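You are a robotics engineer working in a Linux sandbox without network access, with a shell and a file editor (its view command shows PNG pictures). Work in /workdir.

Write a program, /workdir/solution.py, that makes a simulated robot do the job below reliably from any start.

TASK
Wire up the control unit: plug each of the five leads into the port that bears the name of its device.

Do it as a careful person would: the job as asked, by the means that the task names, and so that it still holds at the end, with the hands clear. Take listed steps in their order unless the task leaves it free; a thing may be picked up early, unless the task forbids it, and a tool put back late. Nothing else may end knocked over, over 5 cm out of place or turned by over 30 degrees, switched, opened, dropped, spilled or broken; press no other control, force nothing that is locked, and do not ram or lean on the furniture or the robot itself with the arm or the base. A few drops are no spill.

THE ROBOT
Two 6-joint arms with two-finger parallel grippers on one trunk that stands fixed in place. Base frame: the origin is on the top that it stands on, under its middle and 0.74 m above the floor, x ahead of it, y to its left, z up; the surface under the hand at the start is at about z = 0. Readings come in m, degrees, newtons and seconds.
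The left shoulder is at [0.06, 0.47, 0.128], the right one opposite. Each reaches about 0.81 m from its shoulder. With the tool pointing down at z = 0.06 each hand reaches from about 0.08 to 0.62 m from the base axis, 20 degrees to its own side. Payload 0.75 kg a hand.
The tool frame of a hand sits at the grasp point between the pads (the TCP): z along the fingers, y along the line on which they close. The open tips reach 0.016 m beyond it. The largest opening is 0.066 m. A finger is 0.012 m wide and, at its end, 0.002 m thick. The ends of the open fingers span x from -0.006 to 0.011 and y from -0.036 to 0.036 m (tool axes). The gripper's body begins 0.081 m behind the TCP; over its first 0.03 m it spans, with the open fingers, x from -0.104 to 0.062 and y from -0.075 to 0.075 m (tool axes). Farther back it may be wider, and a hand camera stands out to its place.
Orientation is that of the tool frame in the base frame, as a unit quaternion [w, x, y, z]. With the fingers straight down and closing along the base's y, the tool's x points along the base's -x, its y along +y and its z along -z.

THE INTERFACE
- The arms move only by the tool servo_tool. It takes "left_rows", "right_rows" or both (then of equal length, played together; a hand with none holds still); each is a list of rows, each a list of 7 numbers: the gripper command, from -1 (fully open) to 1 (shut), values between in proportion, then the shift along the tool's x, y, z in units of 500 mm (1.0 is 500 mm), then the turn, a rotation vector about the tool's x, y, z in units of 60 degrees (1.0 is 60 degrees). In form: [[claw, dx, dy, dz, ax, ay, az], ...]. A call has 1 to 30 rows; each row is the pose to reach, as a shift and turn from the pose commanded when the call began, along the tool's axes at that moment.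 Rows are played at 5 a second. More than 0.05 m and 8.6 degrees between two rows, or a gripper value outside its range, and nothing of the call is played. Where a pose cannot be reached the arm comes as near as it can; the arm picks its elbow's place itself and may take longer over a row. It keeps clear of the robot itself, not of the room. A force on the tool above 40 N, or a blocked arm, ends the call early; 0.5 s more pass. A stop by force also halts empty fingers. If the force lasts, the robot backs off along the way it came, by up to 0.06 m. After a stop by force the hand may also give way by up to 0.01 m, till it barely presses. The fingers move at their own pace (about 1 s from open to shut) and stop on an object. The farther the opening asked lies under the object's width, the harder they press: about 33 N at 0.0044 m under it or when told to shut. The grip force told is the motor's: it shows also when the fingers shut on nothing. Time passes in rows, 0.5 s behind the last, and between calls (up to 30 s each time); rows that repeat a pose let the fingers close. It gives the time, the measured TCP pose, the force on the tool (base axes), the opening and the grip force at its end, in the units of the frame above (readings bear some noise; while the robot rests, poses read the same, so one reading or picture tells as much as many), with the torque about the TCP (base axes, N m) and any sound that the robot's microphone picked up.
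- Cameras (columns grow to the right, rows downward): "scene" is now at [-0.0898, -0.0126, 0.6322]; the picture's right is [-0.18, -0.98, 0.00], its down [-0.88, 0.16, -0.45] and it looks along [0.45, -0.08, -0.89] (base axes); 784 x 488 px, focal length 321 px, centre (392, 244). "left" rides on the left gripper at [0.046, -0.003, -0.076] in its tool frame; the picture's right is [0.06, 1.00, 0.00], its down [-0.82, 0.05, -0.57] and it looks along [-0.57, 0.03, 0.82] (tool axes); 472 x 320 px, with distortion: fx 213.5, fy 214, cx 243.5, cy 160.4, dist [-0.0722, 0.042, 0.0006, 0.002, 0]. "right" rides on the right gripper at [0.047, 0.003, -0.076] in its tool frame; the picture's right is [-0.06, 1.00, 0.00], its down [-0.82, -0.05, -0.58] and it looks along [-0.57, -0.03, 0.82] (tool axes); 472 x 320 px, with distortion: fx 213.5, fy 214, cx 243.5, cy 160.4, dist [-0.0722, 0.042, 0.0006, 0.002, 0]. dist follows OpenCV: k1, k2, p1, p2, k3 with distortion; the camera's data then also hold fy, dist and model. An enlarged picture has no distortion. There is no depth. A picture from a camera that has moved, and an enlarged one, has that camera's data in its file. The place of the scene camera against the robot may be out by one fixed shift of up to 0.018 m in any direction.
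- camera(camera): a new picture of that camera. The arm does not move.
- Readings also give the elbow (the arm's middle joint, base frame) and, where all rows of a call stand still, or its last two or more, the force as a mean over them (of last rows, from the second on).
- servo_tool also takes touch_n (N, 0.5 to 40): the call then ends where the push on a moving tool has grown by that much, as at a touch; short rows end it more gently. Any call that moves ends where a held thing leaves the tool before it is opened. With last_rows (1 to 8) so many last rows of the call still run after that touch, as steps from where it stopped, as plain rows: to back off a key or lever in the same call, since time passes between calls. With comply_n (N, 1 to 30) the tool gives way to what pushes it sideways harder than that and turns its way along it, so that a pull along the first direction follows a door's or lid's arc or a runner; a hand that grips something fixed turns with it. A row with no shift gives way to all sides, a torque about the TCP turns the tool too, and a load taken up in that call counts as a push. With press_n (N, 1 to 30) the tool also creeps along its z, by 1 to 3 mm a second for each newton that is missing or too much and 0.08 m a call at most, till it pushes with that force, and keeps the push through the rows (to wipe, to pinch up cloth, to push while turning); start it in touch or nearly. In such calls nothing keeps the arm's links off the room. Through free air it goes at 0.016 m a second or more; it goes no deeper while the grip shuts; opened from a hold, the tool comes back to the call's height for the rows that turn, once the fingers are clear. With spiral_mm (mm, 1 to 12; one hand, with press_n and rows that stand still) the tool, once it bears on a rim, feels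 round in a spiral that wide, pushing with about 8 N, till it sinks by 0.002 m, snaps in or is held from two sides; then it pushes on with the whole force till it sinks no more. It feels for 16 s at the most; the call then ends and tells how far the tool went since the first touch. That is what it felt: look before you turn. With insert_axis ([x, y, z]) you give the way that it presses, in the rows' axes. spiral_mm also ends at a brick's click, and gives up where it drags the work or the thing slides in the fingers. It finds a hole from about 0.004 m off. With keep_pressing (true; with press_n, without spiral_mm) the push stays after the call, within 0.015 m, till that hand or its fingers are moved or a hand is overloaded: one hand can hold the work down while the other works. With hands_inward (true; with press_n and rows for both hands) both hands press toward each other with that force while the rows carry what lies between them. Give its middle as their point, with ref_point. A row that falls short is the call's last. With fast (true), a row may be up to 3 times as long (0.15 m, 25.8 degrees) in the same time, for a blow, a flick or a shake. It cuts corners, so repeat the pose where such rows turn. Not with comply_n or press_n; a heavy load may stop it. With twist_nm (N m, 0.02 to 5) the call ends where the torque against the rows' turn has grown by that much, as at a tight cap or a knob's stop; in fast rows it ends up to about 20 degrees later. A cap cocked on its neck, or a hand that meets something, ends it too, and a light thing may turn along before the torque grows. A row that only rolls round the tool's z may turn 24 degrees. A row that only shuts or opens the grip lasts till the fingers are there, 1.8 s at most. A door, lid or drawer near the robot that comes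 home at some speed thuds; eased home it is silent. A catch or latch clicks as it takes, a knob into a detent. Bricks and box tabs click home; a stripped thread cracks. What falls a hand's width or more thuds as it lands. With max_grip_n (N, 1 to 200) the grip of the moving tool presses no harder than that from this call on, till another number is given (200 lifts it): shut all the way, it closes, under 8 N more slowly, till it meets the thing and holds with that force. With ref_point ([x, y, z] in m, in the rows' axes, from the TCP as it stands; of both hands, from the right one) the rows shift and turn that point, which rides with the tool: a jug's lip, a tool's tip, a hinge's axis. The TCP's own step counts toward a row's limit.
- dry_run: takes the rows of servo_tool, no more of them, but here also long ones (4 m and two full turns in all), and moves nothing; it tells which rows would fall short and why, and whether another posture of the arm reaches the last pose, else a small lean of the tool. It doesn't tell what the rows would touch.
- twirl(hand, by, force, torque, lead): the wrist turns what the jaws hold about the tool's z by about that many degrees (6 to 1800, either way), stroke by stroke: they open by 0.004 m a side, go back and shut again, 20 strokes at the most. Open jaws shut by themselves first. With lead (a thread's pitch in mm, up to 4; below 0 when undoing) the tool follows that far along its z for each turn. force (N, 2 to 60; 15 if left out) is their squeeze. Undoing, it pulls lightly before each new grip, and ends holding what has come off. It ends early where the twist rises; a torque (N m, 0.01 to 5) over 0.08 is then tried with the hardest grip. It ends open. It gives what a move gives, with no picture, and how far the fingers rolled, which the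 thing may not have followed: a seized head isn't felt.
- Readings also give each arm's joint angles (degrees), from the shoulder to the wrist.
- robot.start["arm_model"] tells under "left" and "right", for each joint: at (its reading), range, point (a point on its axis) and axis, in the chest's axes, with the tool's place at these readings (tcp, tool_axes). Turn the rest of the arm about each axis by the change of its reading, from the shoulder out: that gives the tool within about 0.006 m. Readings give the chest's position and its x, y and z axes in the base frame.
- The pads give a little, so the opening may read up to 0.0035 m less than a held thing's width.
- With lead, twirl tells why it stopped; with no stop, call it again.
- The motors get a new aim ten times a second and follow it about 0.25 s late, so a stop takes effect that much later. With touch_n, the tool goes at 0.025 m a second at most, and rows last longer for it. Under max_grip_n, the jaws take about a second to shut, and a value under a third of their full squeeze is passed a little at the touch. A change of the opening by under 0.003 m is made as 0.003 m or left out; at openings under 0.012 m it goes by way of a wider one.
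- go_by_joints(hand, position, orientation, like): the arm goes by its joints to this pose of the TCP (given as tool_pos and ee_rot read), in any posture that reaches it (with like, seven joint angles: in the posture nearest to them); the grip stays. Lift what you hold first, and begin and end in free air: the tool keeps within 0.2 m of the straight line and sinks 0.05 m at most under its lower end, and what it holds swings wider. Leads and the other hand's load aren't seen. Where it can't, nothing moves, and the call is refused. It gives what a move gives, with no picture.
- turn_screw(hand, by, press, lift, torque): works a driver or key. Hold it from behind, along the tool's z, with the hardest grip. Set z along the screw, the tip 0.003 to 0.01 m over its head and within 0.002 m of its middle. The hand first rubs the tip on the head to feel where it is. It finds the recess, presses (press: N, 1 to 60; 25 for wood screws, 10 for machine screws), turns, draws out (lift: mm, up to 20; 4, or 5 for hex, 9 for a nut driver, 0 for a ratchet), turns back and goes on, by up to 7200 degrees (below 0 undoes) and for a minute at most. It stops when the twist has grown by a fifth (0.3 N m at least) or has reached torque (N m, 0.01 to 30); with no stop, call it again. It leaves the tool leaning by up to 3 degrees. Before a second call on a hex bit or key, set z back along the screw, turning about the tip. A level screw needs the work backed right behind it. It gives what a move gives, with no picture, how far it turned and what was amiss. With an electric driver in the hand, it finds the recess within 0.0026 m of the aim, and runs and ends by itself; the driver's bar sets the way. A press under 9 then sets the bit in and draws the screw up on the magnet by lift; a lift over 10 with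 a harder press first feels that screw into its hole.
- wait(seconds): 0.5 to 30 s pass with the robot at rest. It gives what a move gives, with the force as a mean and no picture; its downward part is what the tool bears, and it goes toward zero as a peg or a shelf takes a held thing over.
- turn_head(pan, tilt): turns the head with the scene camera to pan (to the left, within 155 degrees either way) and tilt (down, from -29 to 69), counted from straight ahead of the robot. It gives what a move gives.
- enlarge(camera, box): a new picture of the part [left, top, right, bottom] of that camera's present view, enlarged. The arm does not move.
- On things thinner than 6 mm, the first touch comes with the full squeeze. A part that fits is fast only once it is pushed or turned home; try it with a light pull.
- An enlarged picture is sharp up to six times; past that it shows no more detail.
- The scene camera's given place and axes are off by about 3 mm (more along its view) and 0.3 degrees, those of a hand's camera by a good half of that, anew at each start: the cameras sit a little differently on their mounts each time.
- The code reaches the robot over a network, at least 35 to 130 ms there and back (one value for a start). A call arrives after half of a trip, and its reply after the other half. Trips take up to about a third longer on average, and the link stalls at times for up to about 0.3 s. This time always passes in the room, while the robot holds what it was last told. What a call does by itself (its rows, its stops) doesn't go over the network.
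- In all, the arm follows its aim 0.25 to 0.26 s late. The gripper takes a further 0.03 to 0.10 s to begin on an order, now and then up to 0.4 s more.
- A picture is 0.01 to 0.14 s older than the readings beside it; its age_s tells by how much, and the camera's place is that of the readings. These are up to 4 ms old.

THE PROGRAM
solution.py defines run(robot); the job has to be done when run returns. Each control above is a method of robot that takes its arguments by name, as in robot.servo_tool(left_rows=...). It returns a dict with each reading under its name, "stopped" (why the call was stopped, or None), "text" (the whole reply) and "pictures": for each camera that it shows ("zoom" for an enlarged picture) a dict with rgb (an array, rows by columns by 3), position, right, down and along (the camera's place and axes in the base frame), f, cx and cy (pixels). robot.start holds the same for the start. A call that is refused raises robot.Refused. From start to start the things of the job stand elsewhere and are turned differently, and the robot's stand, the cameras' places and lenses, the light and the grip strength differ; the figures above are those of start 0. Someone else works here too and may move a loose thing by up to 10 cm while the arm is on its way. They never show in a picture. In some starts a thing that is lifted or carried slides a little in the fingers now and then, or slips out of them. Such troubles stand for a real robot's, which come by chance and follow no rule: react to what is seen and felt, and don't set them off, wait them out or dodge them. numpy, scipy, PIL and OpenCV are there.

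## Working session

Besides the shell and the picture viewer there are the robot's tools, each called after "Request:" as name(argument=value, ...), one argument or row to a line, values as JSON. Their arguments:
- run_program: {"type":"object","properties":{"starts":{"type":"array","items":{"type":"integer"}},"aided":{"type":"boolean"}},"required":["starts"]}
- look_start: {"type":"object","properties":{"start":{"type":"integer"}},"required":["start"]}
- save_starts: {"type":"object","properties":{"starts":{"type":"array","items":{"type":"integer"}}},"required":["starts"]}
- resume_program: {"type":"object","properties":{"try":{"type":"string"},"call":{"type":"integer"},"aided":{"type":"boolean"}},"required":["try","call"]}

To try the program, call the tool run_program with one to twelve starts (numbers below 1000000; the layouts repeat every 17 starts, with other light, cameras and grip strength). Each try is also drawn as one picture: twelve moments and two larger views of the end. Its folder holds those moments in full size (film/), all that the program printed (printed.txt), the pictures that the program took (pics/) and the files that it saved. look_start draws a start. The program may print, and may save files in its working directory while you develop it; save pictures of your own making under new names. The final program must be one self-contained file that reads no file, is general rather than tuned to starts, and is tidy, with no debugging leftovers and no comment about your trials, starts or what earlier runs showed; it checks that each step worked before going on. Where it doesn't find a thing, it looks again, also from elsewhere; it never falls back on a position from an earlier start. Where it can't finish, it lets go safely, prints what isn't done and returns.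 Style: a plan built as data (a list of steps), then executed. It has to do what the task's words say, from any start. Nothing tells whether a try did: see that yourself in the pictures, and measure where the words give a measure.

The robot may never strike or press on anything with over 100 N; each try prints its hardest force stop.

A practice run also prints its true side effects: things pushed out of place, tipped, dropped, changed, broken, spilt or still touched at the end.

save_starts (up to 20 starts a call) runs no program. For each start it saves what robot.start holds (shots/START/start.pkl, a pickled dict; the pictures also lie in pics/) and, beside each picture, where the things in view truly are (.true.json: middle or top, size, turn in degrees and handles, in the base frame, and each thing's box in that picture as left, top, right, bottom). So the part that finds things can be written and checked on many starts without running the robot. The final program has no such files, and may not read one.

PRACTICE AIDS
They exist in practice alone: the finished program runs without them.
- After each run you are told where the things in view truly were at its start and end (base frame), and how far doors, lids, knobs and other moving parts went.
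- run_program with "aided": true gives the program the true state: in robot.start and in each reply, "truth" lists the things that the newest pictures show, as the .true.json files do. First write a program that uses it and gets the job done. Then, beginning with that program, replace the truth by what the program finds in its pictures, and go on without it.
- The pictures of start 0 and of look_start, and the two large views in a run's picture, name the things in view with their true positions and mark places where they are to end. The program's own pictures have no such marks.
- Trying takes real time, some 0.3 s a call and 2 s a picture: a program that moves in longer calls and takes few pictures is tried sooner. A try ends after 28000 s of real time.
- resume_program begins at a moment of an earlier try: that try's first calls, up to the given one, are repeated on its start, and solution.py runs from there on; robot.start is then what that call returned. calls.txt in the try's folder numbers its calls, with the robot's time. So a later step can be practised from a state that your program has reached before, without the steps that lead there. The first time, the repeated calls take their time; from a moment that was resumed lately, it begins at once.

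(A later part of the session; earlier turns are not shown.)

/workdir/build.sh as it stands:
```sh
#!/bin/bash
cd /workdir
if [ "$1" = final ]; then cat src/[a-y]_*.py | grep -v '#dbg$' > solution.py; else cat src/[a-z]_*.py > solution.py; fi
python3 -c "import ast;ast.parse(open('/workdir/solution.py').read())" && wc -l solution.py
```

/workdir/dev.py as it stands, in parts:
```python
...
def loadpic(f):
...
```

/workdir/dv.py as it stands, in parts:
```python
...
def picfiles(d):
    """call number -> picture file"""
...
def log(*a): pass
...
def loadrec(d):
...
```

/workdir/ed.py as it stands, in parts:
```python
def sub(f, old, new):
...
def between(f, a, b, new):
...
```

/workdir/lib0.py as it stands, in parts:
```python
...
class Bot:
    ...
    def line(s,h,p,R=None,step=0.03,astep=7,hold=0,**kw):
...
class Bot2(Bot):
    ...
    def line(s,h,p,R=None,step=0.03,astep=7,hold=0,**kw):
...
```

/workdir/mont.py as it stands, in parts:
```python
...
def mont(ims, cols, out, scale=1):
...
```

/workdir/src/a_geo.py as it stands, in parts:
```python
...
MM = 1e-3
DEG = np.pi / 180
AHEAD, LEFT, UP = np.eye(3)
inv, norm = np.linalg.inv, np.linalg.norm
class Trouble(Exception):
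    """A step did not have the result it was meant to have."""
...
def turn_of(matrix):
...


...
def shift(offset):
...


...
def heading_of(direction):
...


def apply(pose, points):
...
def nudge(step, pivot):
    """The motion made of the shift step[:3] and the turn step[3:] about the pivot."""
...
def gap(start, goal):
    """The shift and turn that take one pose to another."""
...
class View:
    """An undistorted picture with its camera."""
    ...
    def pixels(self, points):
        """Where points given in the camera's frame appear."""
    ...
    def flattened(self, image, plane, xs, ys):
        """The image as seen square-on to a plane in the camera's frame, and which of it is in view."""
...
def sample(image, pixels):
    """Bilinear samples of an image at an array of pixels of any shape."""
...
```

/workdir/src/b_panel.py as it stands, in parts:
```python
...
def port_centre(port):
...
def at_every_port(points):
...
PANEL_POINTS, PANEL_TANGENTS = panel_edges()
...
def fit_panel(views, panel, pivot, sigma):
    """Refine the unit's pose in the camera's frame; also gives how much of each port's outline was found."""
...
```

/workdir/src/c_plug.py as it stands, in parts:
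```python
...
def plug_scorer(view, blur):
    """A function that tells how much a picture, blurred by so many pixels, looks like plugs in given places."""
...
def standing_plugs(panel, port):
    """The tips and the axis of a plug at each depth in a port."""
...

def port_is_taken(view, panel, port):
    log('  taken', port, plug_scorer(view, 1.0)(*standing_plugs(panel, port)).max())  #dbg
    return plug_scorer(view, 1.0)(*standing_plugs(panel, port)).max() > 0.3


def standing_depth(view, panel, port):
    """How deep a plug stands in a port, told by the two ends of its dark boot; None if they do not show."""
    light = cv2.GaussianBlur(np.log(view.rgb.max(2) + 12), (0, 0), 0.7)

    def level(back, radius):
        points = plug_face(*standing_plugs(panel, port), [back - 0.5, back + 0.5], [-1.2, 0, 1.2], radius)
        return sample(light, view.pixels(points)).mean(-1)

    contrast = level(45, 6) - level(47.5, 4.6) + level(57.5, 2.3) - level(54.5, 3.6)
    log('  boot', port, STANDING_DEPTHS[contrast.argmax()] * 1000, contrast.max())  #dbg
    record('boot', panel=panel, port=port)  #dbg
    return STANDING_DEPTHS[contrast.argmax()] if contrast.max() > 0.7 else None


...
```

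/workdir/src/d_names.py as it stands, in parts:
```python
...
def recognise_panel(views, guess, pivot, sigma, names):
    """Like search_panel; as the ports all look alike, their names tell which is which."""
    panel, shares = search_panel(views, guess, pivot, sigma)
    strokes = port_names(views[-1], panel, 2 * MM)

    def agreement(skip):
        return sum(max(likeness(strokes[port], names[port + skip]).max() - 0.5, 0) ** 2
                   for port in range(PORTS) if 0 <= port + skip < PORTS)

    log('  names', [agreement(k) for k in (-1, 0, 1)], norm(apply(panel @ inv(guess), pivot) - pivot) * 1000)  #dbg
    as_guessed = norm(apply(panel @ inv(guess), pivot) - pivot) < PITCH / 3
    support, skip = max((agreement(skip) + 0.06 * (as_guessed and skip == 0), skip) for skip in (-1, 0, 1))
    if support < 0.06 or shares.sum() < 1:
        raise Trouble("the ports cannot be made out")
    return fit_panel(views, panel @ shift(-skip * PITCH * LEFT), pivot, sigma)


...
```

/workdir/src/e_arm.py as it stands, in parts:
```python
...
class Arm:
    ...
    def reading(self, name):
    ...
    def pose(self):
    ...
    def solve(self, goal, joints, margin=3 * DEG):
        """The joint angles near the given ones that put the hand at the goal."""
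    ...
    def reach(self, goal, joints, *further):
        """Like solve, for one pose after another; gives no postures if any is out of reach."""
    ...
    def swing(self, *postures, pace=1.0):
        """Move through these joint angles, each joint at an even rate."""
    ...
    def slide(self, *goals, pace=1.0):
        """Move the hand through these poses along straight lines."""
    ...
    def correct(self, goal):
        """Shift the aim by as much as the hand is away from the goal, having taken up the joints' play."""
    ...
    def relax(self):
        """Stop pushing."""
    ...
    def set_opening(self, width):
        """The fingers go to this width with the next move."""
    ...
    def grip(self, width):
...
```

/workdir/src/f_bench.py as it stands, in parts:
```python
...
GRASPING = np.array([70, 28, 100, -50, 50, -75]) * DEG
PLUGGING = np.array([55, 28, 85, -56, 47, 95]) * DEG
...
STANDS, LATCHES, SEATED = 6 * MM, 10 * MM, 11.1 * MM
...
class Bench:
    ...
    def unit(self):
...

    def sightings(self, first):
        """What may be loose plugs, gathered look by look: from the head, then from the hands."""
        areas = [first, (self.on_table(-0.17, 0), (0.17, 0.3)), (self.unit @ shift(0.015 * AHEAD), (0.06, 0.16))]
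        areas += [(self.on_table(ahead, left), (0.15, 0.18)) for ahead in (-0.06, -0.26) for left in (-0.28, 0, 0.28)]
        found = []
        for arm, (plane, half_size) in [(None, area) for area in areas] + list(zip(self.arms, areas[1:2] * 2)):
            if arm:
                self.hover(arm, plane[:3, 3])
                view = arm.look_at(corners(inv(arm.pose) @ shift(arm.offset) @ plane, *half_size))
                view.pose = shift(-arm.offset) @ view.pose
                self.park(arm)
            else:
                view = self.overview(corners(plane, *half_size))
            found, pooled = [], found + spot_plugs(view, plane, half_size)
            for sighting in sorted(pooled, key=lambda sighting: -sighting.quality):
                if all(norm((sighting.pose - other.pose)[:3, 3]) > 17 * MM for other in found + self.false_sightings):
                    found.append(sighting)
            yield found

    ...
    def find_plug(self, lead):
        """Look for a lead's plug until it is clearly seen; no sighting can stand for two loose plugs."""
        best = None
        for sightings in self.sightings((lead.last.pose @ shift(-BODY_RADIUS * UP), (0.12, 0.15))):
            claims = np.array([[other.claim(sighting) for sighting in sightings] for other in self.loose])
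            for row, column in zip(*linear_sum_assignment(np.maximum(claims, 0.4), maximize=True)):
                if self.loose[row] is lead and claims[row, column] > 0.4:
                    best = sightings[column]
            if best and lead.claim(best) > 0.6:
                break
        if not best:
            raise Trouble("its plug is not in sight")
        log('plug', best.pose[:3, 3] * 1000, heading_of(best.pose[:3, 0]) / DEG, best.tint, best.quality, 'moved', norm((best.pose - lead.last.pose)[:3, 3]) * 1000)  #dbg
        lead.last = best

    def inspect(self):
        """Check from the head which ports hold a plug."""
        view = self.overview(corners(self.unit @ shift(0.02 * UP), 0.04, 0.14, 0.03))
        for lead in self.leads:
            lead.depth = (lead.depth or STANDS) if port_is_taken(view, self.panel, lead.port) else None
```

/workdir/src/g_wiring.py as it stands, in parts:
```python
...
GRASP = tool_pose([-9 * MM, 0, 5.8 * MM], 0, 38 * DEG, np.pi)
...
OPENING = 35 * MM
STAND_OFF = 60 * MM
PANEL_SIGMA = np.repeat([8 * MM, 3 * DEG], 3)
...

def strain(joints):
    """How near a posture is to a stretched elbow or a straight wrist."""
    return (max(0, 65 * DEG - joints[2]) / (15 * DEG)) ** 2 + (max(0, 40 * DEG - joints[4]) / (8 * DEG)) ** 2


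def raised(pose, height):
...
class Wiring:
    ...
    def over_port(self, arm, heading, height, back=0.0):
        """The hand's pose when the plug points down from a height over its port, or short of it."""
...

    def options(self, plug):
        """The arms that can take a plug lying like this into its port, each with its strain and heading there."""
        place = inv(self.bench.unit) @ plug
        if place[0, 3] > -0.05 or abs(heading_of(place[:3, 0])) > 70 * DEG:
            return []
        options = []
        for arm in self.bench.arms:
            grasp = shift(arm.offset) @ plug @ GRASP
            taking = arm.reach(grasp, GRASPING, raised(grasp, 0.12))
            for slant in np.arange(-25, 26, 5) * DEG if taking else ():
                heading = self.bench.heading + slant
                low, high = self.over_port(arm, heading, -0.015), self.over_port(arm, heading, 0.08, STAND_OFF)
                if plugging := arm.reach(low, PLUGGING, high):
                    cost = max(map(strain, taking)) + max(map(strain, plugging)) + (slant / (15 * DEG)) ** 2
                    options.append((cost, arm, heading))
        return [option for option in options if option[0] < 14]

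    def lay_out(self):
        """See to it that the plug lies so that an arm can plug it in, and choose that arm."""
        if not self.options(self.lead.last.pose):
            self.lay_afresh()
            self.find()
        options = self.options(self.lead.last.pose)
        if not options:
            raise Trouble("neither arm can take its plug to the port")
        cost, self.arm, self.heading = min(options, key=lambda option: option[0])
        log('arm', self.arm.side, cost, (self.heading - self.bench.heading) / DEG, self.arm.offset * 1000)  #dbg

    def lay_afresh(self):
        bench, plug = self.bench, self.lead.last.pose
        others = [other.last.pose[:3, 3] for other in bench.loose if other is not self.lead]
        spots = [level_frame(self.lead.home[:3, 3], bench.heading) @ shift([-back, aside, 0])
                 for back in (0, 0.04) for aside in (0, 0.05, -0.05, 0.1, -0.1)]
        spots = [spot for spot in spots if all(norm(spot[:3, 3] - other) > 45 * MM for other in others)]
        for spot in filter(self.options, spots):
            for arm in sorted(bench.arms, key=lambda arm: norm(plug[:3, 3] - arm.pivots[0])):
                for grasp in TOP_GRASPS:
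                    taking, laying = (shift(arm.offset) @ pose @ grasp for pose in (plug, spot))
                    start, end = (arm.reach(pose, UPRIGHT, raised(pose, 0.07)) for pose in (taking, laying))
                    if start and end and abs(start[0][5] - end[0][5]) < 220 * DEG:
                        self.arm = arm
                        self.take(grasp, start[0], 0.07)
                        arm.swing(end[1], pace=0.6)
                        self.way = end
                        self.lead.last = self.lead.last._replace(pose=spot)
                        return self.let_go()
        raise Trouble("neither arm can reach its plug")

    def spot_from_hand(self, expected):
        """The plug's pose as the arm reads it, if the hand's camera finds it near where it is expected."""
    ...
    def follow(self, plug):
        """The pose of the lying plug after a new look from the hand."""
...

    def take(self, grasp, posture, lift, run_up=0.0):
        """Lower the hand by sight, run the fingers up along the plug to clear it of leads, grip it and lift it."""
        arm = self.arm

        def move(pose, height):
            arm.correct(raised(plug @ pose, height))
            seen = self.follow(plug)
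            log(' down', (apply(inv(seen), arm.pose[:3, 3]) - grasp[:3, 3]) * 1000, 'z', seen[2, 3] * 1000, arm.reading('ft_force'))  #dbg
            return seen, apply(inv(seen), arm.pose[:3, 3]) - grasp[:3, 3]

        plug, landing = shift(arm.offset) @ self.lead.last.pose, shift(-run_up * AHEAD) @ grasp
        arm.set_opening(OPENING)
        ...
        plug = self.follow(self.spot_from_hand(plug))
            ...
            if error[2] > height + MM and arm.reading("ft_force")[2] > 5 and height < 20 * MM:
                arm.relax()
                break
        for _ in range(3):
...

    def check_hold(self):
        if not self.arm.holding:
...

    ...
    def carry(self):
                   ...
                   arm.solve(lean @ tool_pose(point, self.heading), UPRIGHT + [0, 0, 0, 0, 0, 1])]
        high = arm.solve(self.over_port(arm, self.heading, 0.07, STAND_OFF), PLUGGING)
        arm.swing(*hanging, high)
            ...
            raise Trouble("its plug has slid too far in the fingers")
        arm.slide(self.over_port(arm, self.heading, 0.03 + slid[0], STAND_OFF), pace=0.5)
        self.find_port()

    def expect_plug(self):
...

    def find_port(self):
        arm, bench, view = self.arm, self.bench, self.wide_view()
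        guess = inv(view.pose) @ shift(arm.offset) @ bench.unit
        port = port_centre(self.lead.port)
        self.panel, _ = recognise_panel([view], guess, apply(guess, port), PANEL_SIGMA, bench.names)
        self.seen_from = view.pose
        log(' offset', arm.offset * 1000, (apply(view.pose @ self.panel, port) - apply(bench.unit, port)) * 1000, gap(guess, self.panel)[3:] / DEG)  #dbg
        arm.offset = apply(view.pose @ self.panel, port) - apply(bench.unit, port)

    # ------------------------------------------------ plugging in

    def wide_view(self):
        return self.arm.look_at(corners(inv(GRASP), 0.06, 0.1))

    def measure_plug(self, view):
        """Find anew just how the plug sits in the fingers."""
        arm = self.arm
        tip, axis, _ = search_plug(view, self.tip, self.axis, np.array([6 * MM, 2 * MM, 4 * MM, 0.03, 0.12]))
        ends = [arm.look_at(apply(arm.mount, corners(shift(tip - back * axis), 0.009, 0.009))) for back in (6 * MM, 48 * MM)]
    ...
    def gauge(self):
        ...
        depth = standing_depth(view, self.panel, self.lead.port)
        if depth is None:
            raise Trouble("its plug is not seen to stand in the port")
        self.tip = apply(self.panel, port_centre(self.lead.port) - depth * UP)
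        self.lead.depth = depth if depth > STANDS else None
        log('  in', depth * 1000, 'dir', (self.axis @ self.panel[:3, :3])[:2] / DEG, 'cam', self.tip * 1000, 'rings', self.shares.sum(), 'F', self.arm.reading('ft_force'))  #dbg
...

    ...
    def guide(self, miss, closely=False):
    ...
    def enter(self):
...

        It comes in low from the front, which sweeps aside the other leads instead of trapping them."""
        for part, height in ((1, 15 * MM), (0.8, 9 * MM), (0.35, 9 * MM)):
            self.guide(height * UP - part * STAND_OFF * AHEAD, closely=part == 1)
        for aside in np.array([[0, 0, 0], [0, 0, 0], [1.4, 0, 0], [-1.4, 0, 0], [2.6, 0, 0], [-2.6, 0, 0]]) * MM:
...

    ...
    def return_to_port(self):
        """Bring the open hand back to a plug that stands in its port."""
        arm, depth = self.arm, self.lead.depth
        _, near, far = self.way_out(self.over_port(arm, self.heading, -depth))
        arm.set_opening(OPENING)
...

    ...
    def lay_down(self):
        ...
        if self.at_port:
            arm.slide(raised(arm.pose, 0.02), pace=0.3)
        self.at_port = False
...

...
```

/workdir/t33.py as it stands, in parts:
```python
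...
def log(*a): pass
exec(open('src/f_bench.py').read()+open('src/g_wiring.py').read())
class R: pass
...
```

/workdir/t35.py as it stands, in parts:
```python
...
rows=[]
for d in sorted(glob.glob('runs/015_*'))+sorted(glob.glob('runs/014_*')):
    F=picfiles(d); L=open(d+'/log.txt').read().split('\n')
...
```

View /workdir/view/a.png

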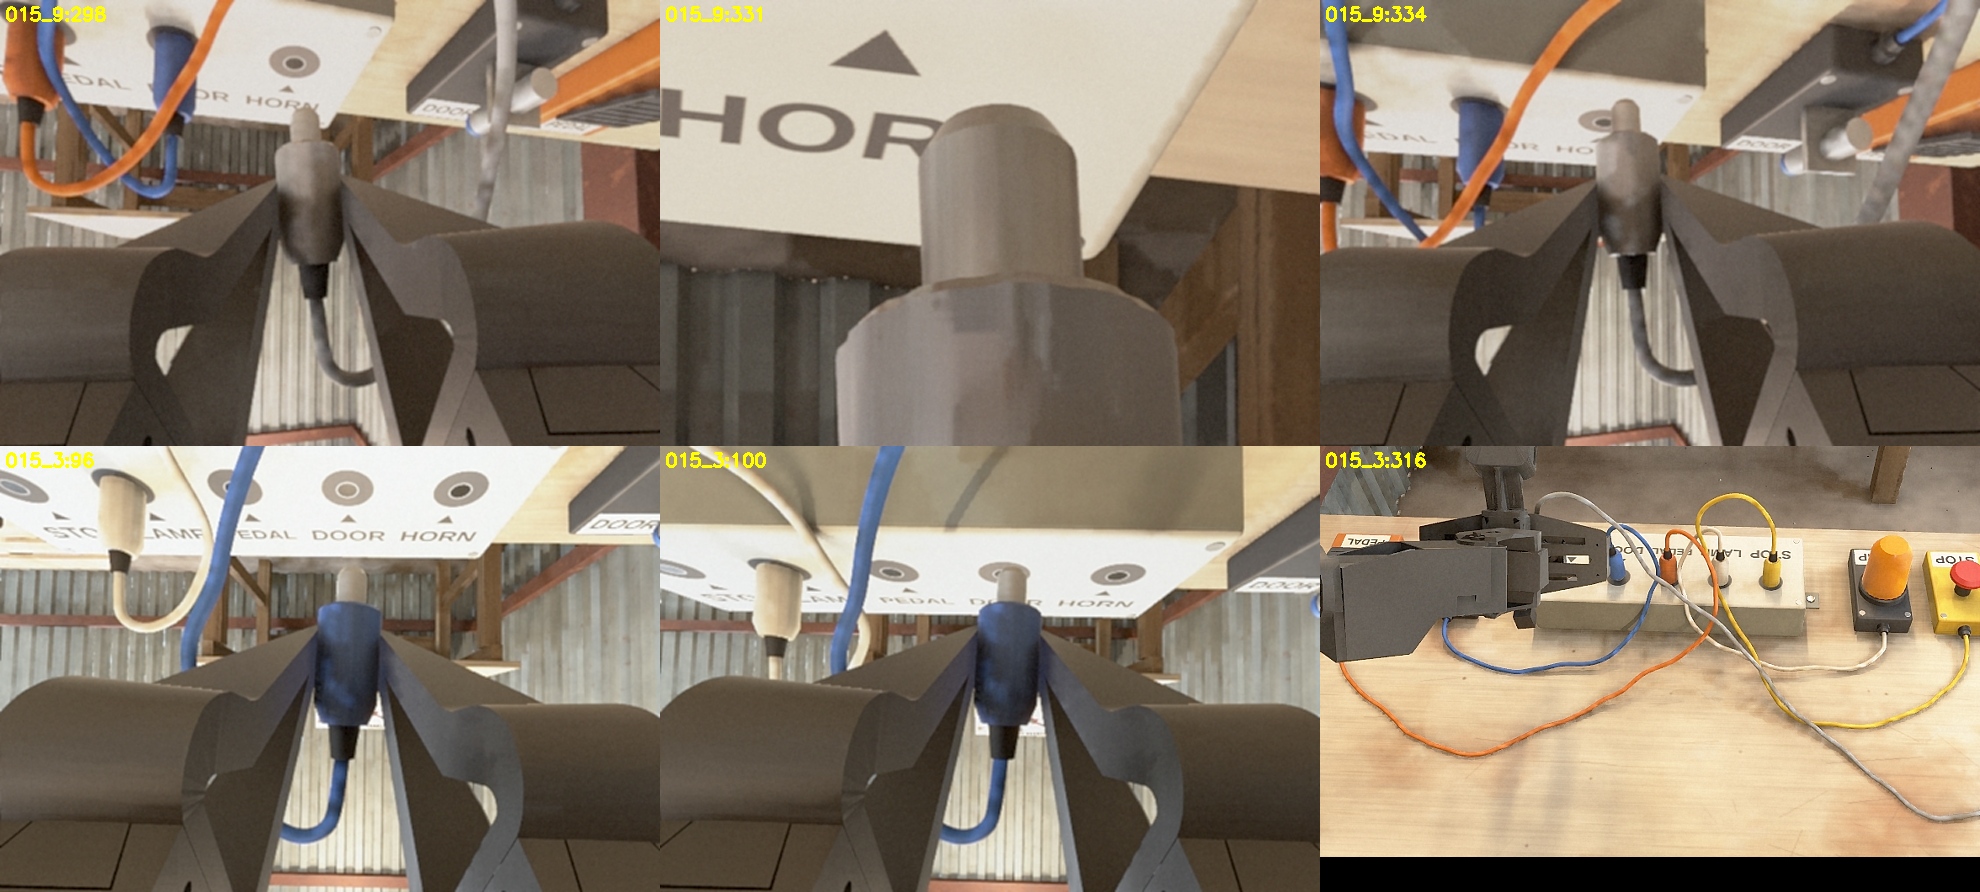

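```bash
cd /workdir && for d in runs/01[2-5]_*; do grep -o "rings [0-9.]*" $d/log.txt | awk -v d=$d '{if(m==""||$2<m)m=$2}END{printf "%s:%s ", substr(d,6), m}'; done; echo; cat > t36.py <<'E'
from dv import *
rows=pickle.load(open('insp.pkl','rb'))
out=[]
for d,c,f,fr,panel,occ in rows:
    v=View(loadpic(f)); ref=View(loadpic(fr))
    for p in range(5):
        tip,axis=apply(panel,port_centre(p)-10*MM*UP),-panel[:3,2]
        raw=plug_scorer(v,1.)(*standing_plugs(panel,p)).max()
        # the part of the top that a plug hides
        xs,ys=np.arange(-6,48,1.)*MM,np.arange(-8,8.1,1.)*MM
        a,_=v.flattened(v.grey,panel@shift(port_centre(p)),xs,ys); b,_=ref.flattened(ref.grey,panel@shift(port_centre(p)),xs,ys)
        ncc=np.corrcoef(a.ravel(),b.ravel())[0,1]
        xs=np.arange(2,32,1.)*MM
        a,_=v.flattened(v.grey,panel@shift(port_centre(p)),xs,ys); b,_=ref.flattened(ref.grey,panel@shift(port_centre(p)),xs,ys)
        ncc2=np.corrcoef(a.ravel(),b.ravel())[0,1]
        dark=sample(v.grey,v.pixels(apply(panel,port_centre(p)+np.array([[10,0,0],[9,3,0],[9,-3,0],[25,0,0],[26.5,2,0],[26.5,-2,0]])*MM)))
        light=sample(v.grey,v.pixels(apply(panel,port_centre(p)+np.array([[16.5,0,0],[16,4,0],[16,-4,0],[31,0,0],[21,5,0],[21,-5,0]])*MM)))
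        out.append((p in occ,raw,ncc,ncc2,np.median(light-dark),p,d,c))
A=np.array([o[:6] for o in out],float)
for k in (1,0):
    a=A[A[:,0]==k]; print(k,len(a)); print(np.percentile(a[:,1:5],[0,1,5,50,95,99,100],axis=0).T)
for o in sorted([o for o in out if o[0]],key=lambda o:-o[3])[:8]: print(o)
for o in sorted([o for o in out if not o[0]],key=lambda o:o[3])[:8]: print(o)
E
python3 t36.py
```

```text
012_start0: 012_start1: 012_start2: 013_start0:1.35 013_start1:1.25 014_start2:1.65 014_start3:1.72 014_start4:1.26 014_start5:1.28 014_start6:1.42 014_start7:1.32 014_start8:1.37 014_start9:1.39 015_start10:1.28 015_start11:1.26 015_start12:1.42 015_start13:1.74 015_start14:1.51 015_start15:1.35 015_start16:1.12 015_start3:1.79 015_start4:1.30 015_start5:1.30 015_start6:1.37 015_start9:1.21 
1 322
[[ 0.18  0.2   0.39  0.63  0.72  0.73  0.74]
 [-0.04 -0.02  0.01  0.14  0.58  0.64  0.67]
 [-0.26 -0.13 -0.05  0.15  0.47  0.53  0.59]
 [-0.15 -0.13 -0.05  0.03  0.14  0.3   0.48]]
0 218
[[-0.01 -0.01 -0.    0.09  0.19  0.22  0.23]
 [ 0.42  0.53  0.55  1.    1.    1.    1.  ]
 [ 0.43  0.48  0.55  1.    1.    1.    1.  ]
 [ 0.34  0.49  0.59  0.82  0.92  0.95  0.97]]
(True, np.float64(0.5898654159584223), np.float64(0.6743904008152778), np.float64(0.5872441850940759), np.float32(0.1113677), 4, 'runs/014_start6', 286)
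(True, np.float64(0.5593058538054277), np.float64(0.6564712870439139), np.float64(0.5700756416849059), np.float32(0.059228897), 4, 'runs/015_start6', 330)
(True, np.float64(0.6544463815356097), np.float64(0.6447294634784273), np.float64(0.5583357719622116), np.float32(0.08655214), 4, 'runs/015_start14', 294)
(True, np.float64(0.6027768901150109), np.float64(0.6598951968930563), np.float64(0.5345017162029606), np.float32(0.12803078), 4, 'runs/014_start2', 259)
(True, np.float64(0.7340492764102481), np.float64(0.6152134545491571), np.float64(0.516289224408462), np.float32(0.30980563), 0, 'runs/015_start11', 181)
(True, np.float64(0.25102057359188756), np.float64(0.591183182011454), np.float64(0.5113790732425756), np.float32(0.02478695), 3, 'runs/015_start3', 296)
(True, np.float64(0.7428550256749817), np.float64(0.5964801774555801), np.float64(0.4908424852342705), np.float32(0.25042725), 0, 'runs/015_start11', 238)
(True, np.float64(0.7315118765660555), np.float64(0.5932508875225015), np.float64(0.4903959358028039), np.float32(0.21740675), 0, 'runs/015_start11', 293)
(False, np.float64(0.08184239829635243), np.float64(0.5466554288699728), np.float64(0.4277231816219858), np.float32(0.5598054), 2, 'runs/014_start2', 159)
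(False, np.float64(0.08397840976006579), np.float64(0.5547430652416007), np.float64(0.44437605312785966), np.float32(0.5867691), 2, 'runs/014_start2', 111)
(False, np.float64(0.08820816045634838), np.float64(0.4217419666366614), np.float64(0.4809743759914156), np.float32(0.4975294), 2, 'runs/015_start4', 192)
(False, np.float64(0.08886569970785793), np.float64(0.42372070045333204), np.float64(0.48171371569342986), np.float32(0.49143577), 2, 'runs/015_start4', 131)
(False, np.float64(0.1742808349353639), np.float64(0.6197133031384474), np.float64(0.5090192613908481), np.float32(0.34250855), 2, 'runs/015_start14', 182)
(False, np.float64(0.17437081047156638), np.float64(0.6240853456481874), np.float64(0.5159300100394894), np.float32(0.33511806), 2, 'runs/015_start14', 129)
(False, np.float64(0.10080433995737147), np.float64(0.6018852788777748), np.float64(0.5245374088926146), np.float32(0.6654167), 2, 'runs/014_start3', 174)
(False, np.float64(0.10139379030402307), np.float64(0.6071972540747764), np.float64(0.5301321713059001), np.float32(0.6657052), 2, 'runs/014_start3', 119)
```

```bash
cd /workdir && cat >> t36.py <<'E'
m=A[:,1]-A[:,4]; print('occ',np.sort(m[A[:,0]==1])[:6],'emp',np.sort(m[A[:,0]==0])[-6:])
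E
python3 t36.py | tail -1; cat > t37.py <<'E'
from dv import *
ims=[]
for d,k in (('runs/015_start3',0),('runs/015_start9',-1),('runs/015_start16',-1),('runs/015_start5',5),('runs/015_start11',8)):
    F=picfiles(d); R=loadrec(d); r=R[k]
    v=View(loadpic(F[r['call']])); xs,ys=np.arange(-70,80,.25)*MM,np.arange(-170,170,.25)*MM
    im,sh=v.flattened(v.rgb,r['panel'],xs,ys); im=(im*sh[...,None]).transpose(1,0,2)[::-1,::-1].astype(np.uint8)[:,:,::-1].copy()
    for x in (-60,-50,-40,-30,50,60,70): cv2.line(im,(0,int((80-x)*4)),(60,int((80-x)*4)),(0,0,255),1); cv2.putText(im,str(x),(65,int((80-x)*4)),0,.5,(0,0,255),1)
    ims.append(im)
rows=pickle.load(open('insp.pkl','rb')); d,c,f,fr,panel,occ=rows[0]; v=View(loadpic(fr))
im,sh=v.flattened(v.rgb,panel,xs,ys); im=(im*sh[...,None]).transpose(1,0,2)[::-1,::-1].astype(np.uint8)[:,:,::-1].copy(); ims.append(im)
mont([cv2.resize(i,None,fx=.7,fy=.7,interpolation=cv2.INTER_AREA) for i in ims],2,'view/a.png')
E
python3 t37.py
```

```text
occ [0.02 0.05 0.05 0.06 0.08 0.08] emp [-0.46 -0.41 -0.4  -0.4  -0.17 -0.16]
```

View /workdir/view/a.png

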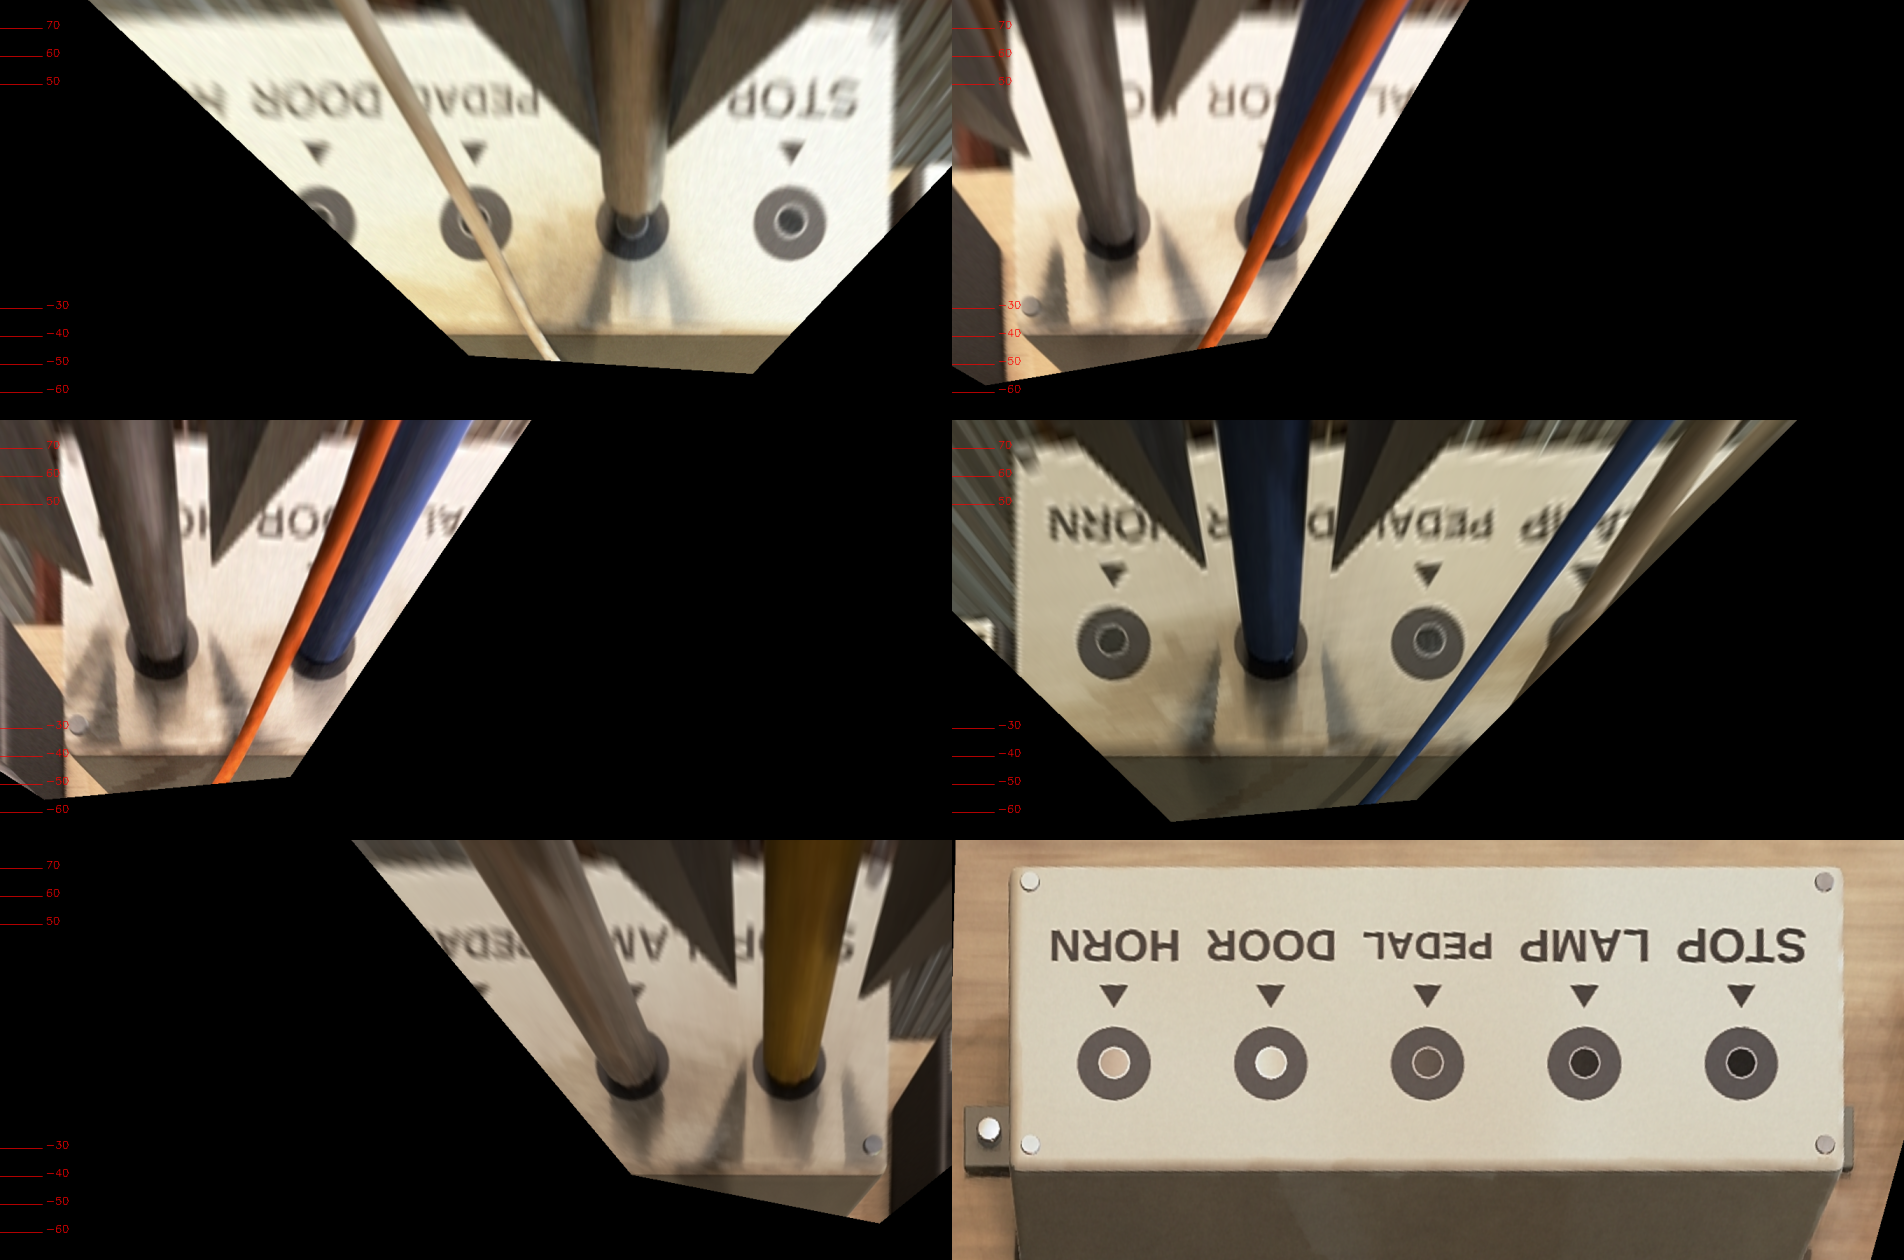

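```bash
cd /workdir && cat > t38.py <<'E'
from dv import *
S=[]
def edge(v,panel,tag):
    xs,ys=np.arange(-46,-32,.1)*MM,np.arange(-135,135,2)*MM
    im,sh=v.flattened(v.grey,panel,xs,ys); g=np.gradient(cv2.GaussianBlur(im,(0,0),1.5),axis=1)
    ok=sh.all(1)&(g.max(1)>0.01)
    if ok.sum()<10: return
    x=np.median(xs[g[ok].argmax(1)]); cam=inv(panel)[:3,3]
    S.append((x*1000,(x-cam[0])/cam[2],np.median(g[ok].max(1)),tag))
for d in sorted(glob.glob('runs/015_*')):
    F=picfiles(d); R=loadrec(d)
    for r in R[::3]:
        v=View(loadpic(F[r['call']])); p,sh=fit_panel([v],r['panel'],apply(r['panel'],port_centre(r['port'])),np.repeat([8*MM,3*DEG],3))
        if sh.sum()>2.4: edge(v,p,0)
rows=pickle.load(open('insp.pkl','rb'))
for d,c,f,fr,panel,occ in rows[::5]: edge(View(loadpic(fr)),panel,1)
S=np.array(S)
for t in (0,1): print(len(S[S[:,3]==t]),S[S[:,3]==t].mean(0),S[S[:,3]==t].std(0))
A=np.c_[np.ones(len(S)),S[:,1]]; k=np.linalg.lstsq(A,S[:,0],rcond=None)[0]; print(k,np.std(S[:,0]-A@k))
print(S[S[:,3]==0][np.argsort(S[S[:,3]==0][:,1])][::4])
E
python3 t38.py
```

```text
41 [-40.     1.47   0.06   0.  ] [0.58 0.24 0.01 0.  ]
22 [-38.4    0.88   0.08   1.  ] [0.13 0.04 0.01 0.  ]
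[-36.24  -2.53] 0.25091880140336215
[[-39.1    1.04   0.07   0.  ]
 [-39.4    1.23   0.08   0.  ]
 [-39.5    1.25   0.06   0.  ]
 [-39.5    1.32   0.07   0.  ]
 [-39.7    1.38   0.05   0.  ]
 [-39.8    1.44   0.06   0.  ]
 [-39.7    1.48   0.07   0.  ]
 [-40.2    1.53   0.06   0.  ]
 [-40.2    1.66   0.08   0.  ]
 [-40.7    1.73   0.05   0.  ]
 [-41.7    2.31   0.05   0.  ]]
```

```bash
cd /workdir && cat > t39.py <<'E'
from dv import *
import dv
old=(PANEL_POINTS,PANEL_TANGENTS)
e=np.array([[-36.2,y,-2.5] for y in np.arange(-24.5,28,7)])*MM
P=np.concatenate([old[0].reshape(5,-1,3),at_every_port(e).reshape(5,-1,3)],1).reshape(-1,3)
T=np.concatenate([old[1].reshape(5,-1,3),np.tile(-LEFT,(5,len(e),1))],1).reshape(-1,3)
rng=np.random.default_rng(1); sig=np.repeat([8*MM,3*DEG],3)
res={0:[],1:[]}
for d in sorted(glob.glob('runs/015_*')):
    F=picfiles(d); R=loadrec(d)
    for r in (R[-1],R[-2],R[0]):
        v=View(loadpic(F[r['call']])); piv=apply(r['panel'],port_centre(r['port']))
        G=[nudge(rng.normal(size=6)*np.repeat([1*MM,1*DEG],3),piv)@r['panel'] for _ in range(6)]
        for k,(dv.PANEL_POINTS,dv.PANEL_TANGENTS) in enumerate((old,(P,T))):
            fits=[fit_panel([v],g,piv,sig) for g in G]
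            E=np.array([np.r_[(apply(inv(r['panel'])@f[0],port_centre(r['port']))-port_centre(r['port']))/MM,turn_of((inv(r['panel'])@f[0])[:3,:3])/DEG] for f in fits])
            res[k].append(np.r_[r['port'],np.mean([f[1].sum() for f in fits]),E.mean(0),E.std(0)])
for k in (0,1):
    A=np.array(res[k]); 
    for sel in (A[:,0]==4,A[:,0]!=4): print(k,'rings min',A[sel,1].min(),'mean',A[sel,2:8].mean(0),'rms',np.sqrt((A[sel,2:8]**2).mean(0)),'spread',A[sel,8:].mean(0))
E
python3 t39.py
```

```text
0 rings min 1.1228070175438596 mean [-0.   -0.    0.   -0.01 -0.    0.07] rms [0.02 0.01 0.02 0.06 0.04 0.26] spread [0.02 0.   0.01 0.03 0.03 0.17]
0 rings min 2.43859649122807 mean [-0.  0.  0. -0.  0. -0.] rms [0. 0. 0. 0. 0. 0.] spread [0. 0. 0. 0. 0. 0.]
1 rings min 1.1538461538461535 mean [-0.06 -0.    0.04  0.02 -0.21  0.14] rms [0.33 0.04 0.14 0.15 0.39 0.25] spread [0.11 0.02 0.03 0.06 0.05 0.09]
1 rings min 2.382051282051282 mean [-0.02  0.02 -0.   -0.01 -0.19 -0.02] rms [0.03 0.03 0.   0.02 0.29 0.02] spread [0. 0. 0. 0. 0. 0.]
```

```bash
cd /workdir && cat > t40.py <<'E'
from dv import *
rng=np.random.default_rng(1); sig=np.repeat([8*MM,3*DEG],3)
bad=[];bo=[]
for d in sorted(glob.glob('runs/015_*')):
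    F=picfiles(d); R=loadrec(d)
    for r in (R[-1],R[len(R)//2],R[0]):
        v=View(loadpic(F[r['call']])); c=port_centre(r['port']); piv=apply(r['panel'],c)
        for _ in range(12):
            g=nudge(rng.normal(size=6)*np.repeat([5*MM,2.5*DEG],3),piv)@r['panel']
            p,sh=fit_panel([v],g,piv,sig); e=norm(apply(p,c)-piv)/MM
            if e>1.5: bad.append((sh.sum(),sh[r['port']],e,r['port']))
        # boot contrast at ports that are empty
        light = cv2.GaussianBlur(np.log(v.rgb.max(2) + 12), (0, 0), 0.7)
bad=np.array(bad); print(len(bad),np.percentile(bad[:,0],[50,75,90,95,100])); print(bad[np.argsort(-bad[:,0])][:25])
print(bad[bad[:,3]==4][np.argsort(-bad[bad[:,3]==4][:,0])][:12])
E
python3 t40.py
```

```text
323 [0.51 0.67 0.87 1.07 1.53]
[[ 1.53  0.47  4.63  1.  ]
 [ 1.46  0.46  4.85  1.  ]
 [ 1.39  0.14  2.02  1.  ]
 [ 1.3   0.39  9.75  1.  ]
 [ 1.3   0.09  2.54  1.  ]
 [ 1.21  0.46  6.94  1.  ]
 [ 1.18  0.39  8.71  1.  ]
 [ 1.18  0.07  4.16  1.  ]
 [ 1.16  0.39  9.67  1.  ]
 [ 1.16  0.39  9.46  1.  ]
 [ 1.16  0.19 10.83  1.  ]
 [ 1.16  0.23  1.85  4.  ]
 [ 1.12  0.12  7.87  1.  ]
 [ 1.09  0.12  5.87  1.  ]
 [ 1.09  0.12  6.09  1.  ]
 [ 1.07  0.07  6.1   1.  ]
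 [ 1.07  0.23  5.41  4.  ]
 [ 1.04  0.07  4.86  1.  ]
 [ 1.02  0.19  9.39  1.  ]
 [ 1.02  0.07  8.76  1.  ]
 [ 1.    0.16  6.49  1.  ]
 [ 1.    0.05  8.39  1.  ]
 [ 0.98  0.04  9.13  1.  ]
 [ 0.96  0.11 17.09  1.  ]
 [ 0.96  0.05  6.57  1.  ]]
[[ 1.16  0.23  1.85  4.  ]
 [ 1.07  0.23  5.41  4.  ]
 [ 0.86  0.54 10.12  4.  ]
 [ 0.84  0.25 12.3   4.  ]
 [ 0.81  0.35  5.62  4.  ]
 [ 0.79  0.35  1.75  4.  ]
 [ 0.77  0.14  2.47  4.  ]
 [ 0.75  0.14  6.27  4.  ]
 [ 0.75  0.32 10.72  4.  ]
 [ 0.74  0.35 10.6   4.  ]
 [ 0.72  0.46  4.01  4.  ]
 [ 0.7   0.23  3.55  4.  ]]
```

```bash
cd /workdir && cat ed.py; cat > e1.py <<'E'
from ed import *
between('src/c_plug.py','def port_is_taken','def standing_depth','''def port_occupancy(view, panel, port):
    """Above zero where a plug's outline shows at a port, below where the marks that it would hide do."""
    dark = [[10, 0, 0], [9, 3, 0], [9, -3, 0], [25, 0, 0], [26.5, 2, 0], [26.5, -2, 0]]
    light = [[16.5, 0, 0], [16, 4, 0], [16, -4, 0], [31, 0, 0], [21, 5, 0], [21, -5, 0]]
    marks = sample(view.grey, view.pixels(apply(panel, port_centre(port) + MM * np.array([light, dark]))))
    return plug_scorer(view, 1.0)(*standing_plugs(panel, port)).max() - np.median(marks[0] - marks[1])


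''')
sub('src/c_plug.py','contrast.max() > 0.7','contrast.max() > 0.45')
sub('src/d_names.py','shares.sum() < 1:','shares.sum() < 0.8:')
between('src/f_bench.py','    def inspect(self):','ZZZ','') if 0 else None
sub('src/f_bench.py','''        """Check from the head which ports hold a plug."""''','''        """Check from the head which ports hold a plug; where that is unclear, what was believed stands."""''')
sub('src/f_bench.py','''            lead.depth = (lead.depth or STANDS) if port_is_taken(view, self.panel, lead.port) else None
''','''            occupancy = port_occupancy(view, self.panel, lead.port)
            log('  taken', lead.port, occupancy)  #dbg
            if not -0.25 < occupancy < 0.05:
                lead.depth = (lead.depth or STANDS) if occupancy > 0 else None
''')
sub('src/f_bench.py','''        if not best:
            raise Trouble("its plug is not in sight")''','''        if not best:
            lead.depth = STANDS
            raise Trouble("its plug does not lie anywhere in sight, but may stand in its port")''')
sub('src/f_bench.py','''            for sighting in sorted(pooled, key=lambda sighting: -sighting.quality):
                if all(''','''            for sighting in sorted(filter(self.clear_of_devices, pooled), key=lambda sighting: -sighting.quality):
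                if all(''')
sub('src/f_bench.py','''    def sightings(self, first):''','''    def clear_of_devices(self, sighting):
        ahead, left, _ = apply(inv(self.unit), sighting.pose[:3, 3])
        return ahead < -0.11 or (abs(left) < 0.17 and ahead < 0.08)

    def sightings(self, first):''')

between('src/g_wiring.py','    def take(self','    def check_hold','''    def approach(self, plug, pose, height):
        """Move the hand to a height over a pose in the plug's frame; gives the plug and the hand's miss anew."""
        self.arm.correct(raised(plug @ pose, height))
        plug = self.follow(plug)
        log(' down', (apply(inv(plug), self.arm.pose[:3, 3]) - pose[:3, 3]) * 1000, 'z', plug[2, 3] * 1000, self.arm.reading('ft_force'))  #dbg
        return plug, apply(inv(plug), self.arm.pose[:3, 3]) - pose[:3, 3]

    def descend(self, plug, pose, heights):
        """Approach through these heights, unless the fingers meet the table first."""
        for height in heights:
            plug, miss = self.approach(plug, pose, height)
            if height < 15 * MM and miss[2] > height + MM and self.arm.reading("ft_force")[2] > 5:
                self.arm.relax()
                break
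        return plug, miss

    def take(self, grasp, posture, lift, run_up=0.0):
        """Lower the hand by sight, run the fingers up along the plug to clear it of leads, grip it and lift it."""
        arm = self.arm
        plug, landing = shift(arm.offset) @ self.lead.last.pose, shift(-run_up * AHEAD) @ grasp
        arm.set_opening(OPENING)
        arm.swing(*(arm.solve(raised(plug @ landing, height), posture) for height in (lift, 0.06)))
        plug = self.follow(self.spot_from_hand(plug))
        plug, miss = self.descend(plug, landing, np.array([24, 11, 4]) * MM)
        skim = np.clip(miss[2] + MM, 5 * MM, 9 * MM)
        for _ in range(4):
            plug, miss = self.approach(plug, grasp, skim)
            if norm(miss[:2]) < 3 * MM:
                break
        plug, miss = self.descend(plug, grasp, np.array([1.5, -1.5]) * MM)
        if np.any(abs(miss) > np.array([5, 7, 8]) * MM):
            raise Trouble("the fingers do not get down beside its plug")
        if not arm.offset.any():
            arm.offset = (plug - self.lead.last.pose)[:3, 3]
        arm.grip(0)
        log(' shut', arm.reading('grip_width') * 1000, arm.reading('finger_force'), arm.reading('ft_force'))  #dbg
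        self.check_hold()
        self.way = [arm.joints, arm.solve(raised(arm.pose, lift), arm.joints)]
        arm.slide(raised(arm.pose, lift), pace=0.7)
        self.check_hold()

''')
sub('src/g_wiring.py','''        arm.slide(self.over_port(arm, self.heading, 0.03 + slid[0], STAND_OFF), pace=0.5)
        self.find_port()
''','''        self.find_port()
''')
between('src/g_wiring.py','    def find_port(self):','    # ------------------------------------------------ plugging in','''    def find_port(self):
        """Find the unit by the hand's camera; where too little of it shows, look again from a little aside."""
        arm, bench, port = self.arm, self.bench, port_centre(self.lead.port)
        for aside in (-15 * MM, 30 * MM, None):
            view = self.wide_view()
            guess = inv(view.pose) @ shift(arm.offset) @ bench.unit
            try:
                self.panel, _ = recognise_panel([view], guess, apply(guess, port), PANEL_SIGMA, bench.names)
                break
            except Trouble:
                if aside is None:
                    raise
                arm.correct(shift(aside * bench.unit[:3, 1] - 8 * MM * UP) @ arm.pose)
        self.seen_from = view.pose
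        log(' offset', arm.offset * 1000, (apply(view.pose @ self.panel, port) - apply(bench.unit, port)) * 1000, gap(guess, self.panel)[3:] / DEG, _.sum())  #dbg
        arm.offset = apply(view.pose @ self.panel, port) - apply(bench.unit, port)

''')
sub('src/g_wiring.py','high = arm.solve(self.over_port(arm, self.heading, 0.07, STAND_OFF), PLUGGING)','high = arm.solve(self.over_port(arm, self.heading, 0.065, STAND_OFF), PLUGGING)')
sub('src/g_wiring.py','''        for part, height in ((1, 15 * MM), (0.8, 9 * MM), (0.35, 9 * MM)):
            self.guide(height * UP - part * STAND_OFF * AHEAD, closely=part == 1)''','''        for part, height in ((1, 16 * MM), (0.8, 9 * MM), (0.35, 9 * MM)):
            self.guide(height * UP - part * STAND_OFF * AHEAD, closely=part == 1)''')
sub('src/g_wiring.py','''        if depth is None:
            raise Trouble("its plug is not seen to stand in the port")''','''        if depth is None:
            if not self.arm.holding:
                self.lead.depth = None
            raise Trouble("its plug is not seen to stand in the port")''')
sub('src/g_wiring.py','''            arm.slide(raised(arm.pose, 0.02), pace=0.3)''','''            arm.relax()
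            arm.correct(raised(arm.pose, 0.025))''')
E
python3 e1.py; grep -h "moved" runs/01[2-5]_*/log.txt | awk '{print $NF}' | sort -n | tail -12 | tr '\n' ' '
```

```text
def sub(f, old, new):
    f='/workdir/src/'+f; s=open(f).read(); assert s.count(old)==1,(f,old,s.count(old)); open(f,'w').write(s.replace(old,new))
def between(f, a, b, new):
    f='/workdir/src/'+f; s=open(f).read(); i=s.index(a); j=s.index(b,i) if b else len(s); open(f,'w').write(s[:i]+new+s[j:])
1.40 1.62 3.91 3.94 8.27 10.07 12.57 17.85 26.90 300.84 499.59 688.21 Traceback (most recent call last):
  File "/workdir/e1.py", line 2, in <module>
    between('src/c_plug.py','def port_is_taken','def standing_depth','''def port_occupancy(view, panel, port):
    ~~~~~~~^^^^^^^^^^^^^^^^^^^^^^^^^^^^^^^^^^^^^^^^^^^^^^^^^^^^^^^^^^^^^^^^^^^^^^^^^^^^^^^^^^^^^^^^^^^^^^^^^^^
        """Above zero where a plug's outline shows at a port, below where the marks that it would hide do."""
        ^^^^^^^^^^^^^^^^^^^^^^^^^^^^^^^^^^^^^^^^^^^^^^^^^^^^^^^^^^^^^^^^^^^^^^^^^^^^^^^^^^^^^^^^^^^^^^^^^^^^^
    ...<5 lines>...
    
    
    ''')
    ^^^^
  File "/workdir/ed.py", line 4, in between
    f='/workdir/src/'+f; s=open(f).read(); i=s.index(a); j=s.index(b,i) if b else len(s); open(f,'w').write(s[:i]+new+s[j:])
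                           ~~~~^^^
FileNotFoundError: [Errno 2] No such file or directory: '/workdir/src/src/c_plug.py'
```

```bash
cd /workdir && sed -i "s#'src/#'#g" e1.py && python3 - <<'E'
s=open('/workdir/e1.py').read()
i=s.index("sub('f_bench.py','''        if not best:"); j=s.index("sub('f_bench.py','''            for sighting in sorted(pooled")
open('/workdir/e1.py','w').write(s[:i]+s[j:])
E
python3 e1.py && cat > e2.py <<'E'
from ed import *
sub('f_bench.py','''        if not best:
            raise Trouble("its plug is not in sight")''','''        if not best:
            lead.depth = STANDS
            raise Trouble("its plug lies nowhere in sight, but may stand in its port")''')
between('g_wiring.py','    def options(self, plug):','    def lay_out','''    def stances(self, arm):
        """The headings with which an arm can work at the port, each with its strain."""
        stances = []
        for slant in np.arange(-25, 26, 5) * DEG:
            heading = self.bench.heading + slant
            low, high = self.over_port(arm, heading, -0.015), self.over_port(arm, heading, 0.08, STAND_OFF)
            if plugging := arm.reach(low, PLUGGING, high):
                stances.append(Option(max(map(strain, plugging)) + (slant / (15 * DEG)) ** 2, arm, heading))
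        return stances

    def options(self, plug):
        """The stances of the arms that can take a plug lying like this into its port."""
        place = inv(self.bench.unit) @ plug
        if place[0, 3] > -0.05 or abs(heading_of(place[:3, 0])) > 70 * DEG:
            return []
        options = []
        for arm in self.bench.arms:
            grasp = shift(arm.offset) @ plug @ GRASP
            if taking := arm.reach(grasp, GRASPING, raised(grasp, 0.12)):
                options += [Option(cost + max(map(strain, taking)), *rest) for cost, *rest in self.stances(arm)]
        return [option for option in options if option.cost < 14]

    def choose(self, options):
        if not options:
            raise Trouble("neither arm can take its plug to the port")
        _, self.arm, self.heading = min(options, key=lambda option: option.cost)
        log('arm', self.arm.side, _, (self.heading - self.bench.heading) / DEG, self.arm.offset * 1000)  #dbg

''')
between('g_wiring.py','''        options = self.options(self.lead.last.pose)
        if not options:''','    def lay_afresh','''        self.choose(self.options(self.lead.last.pose))

''')
sub('g_wiring.py','''

def strain(joints):''','''
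Option = namedtuple("Option", "cost arm heading")


def strain(joints):''')
sub('g_wiring.py','''        arm, depth = self.arm, self.lead.depth
''','''        self.choose([stance for arm in self.bench.arms for stance in self.stances(arm)])
        arm, depth = self.arm, self.lead.depth
''')
E
python3 e2.py && ./build.sh
```

```text
1457 solution.py
```

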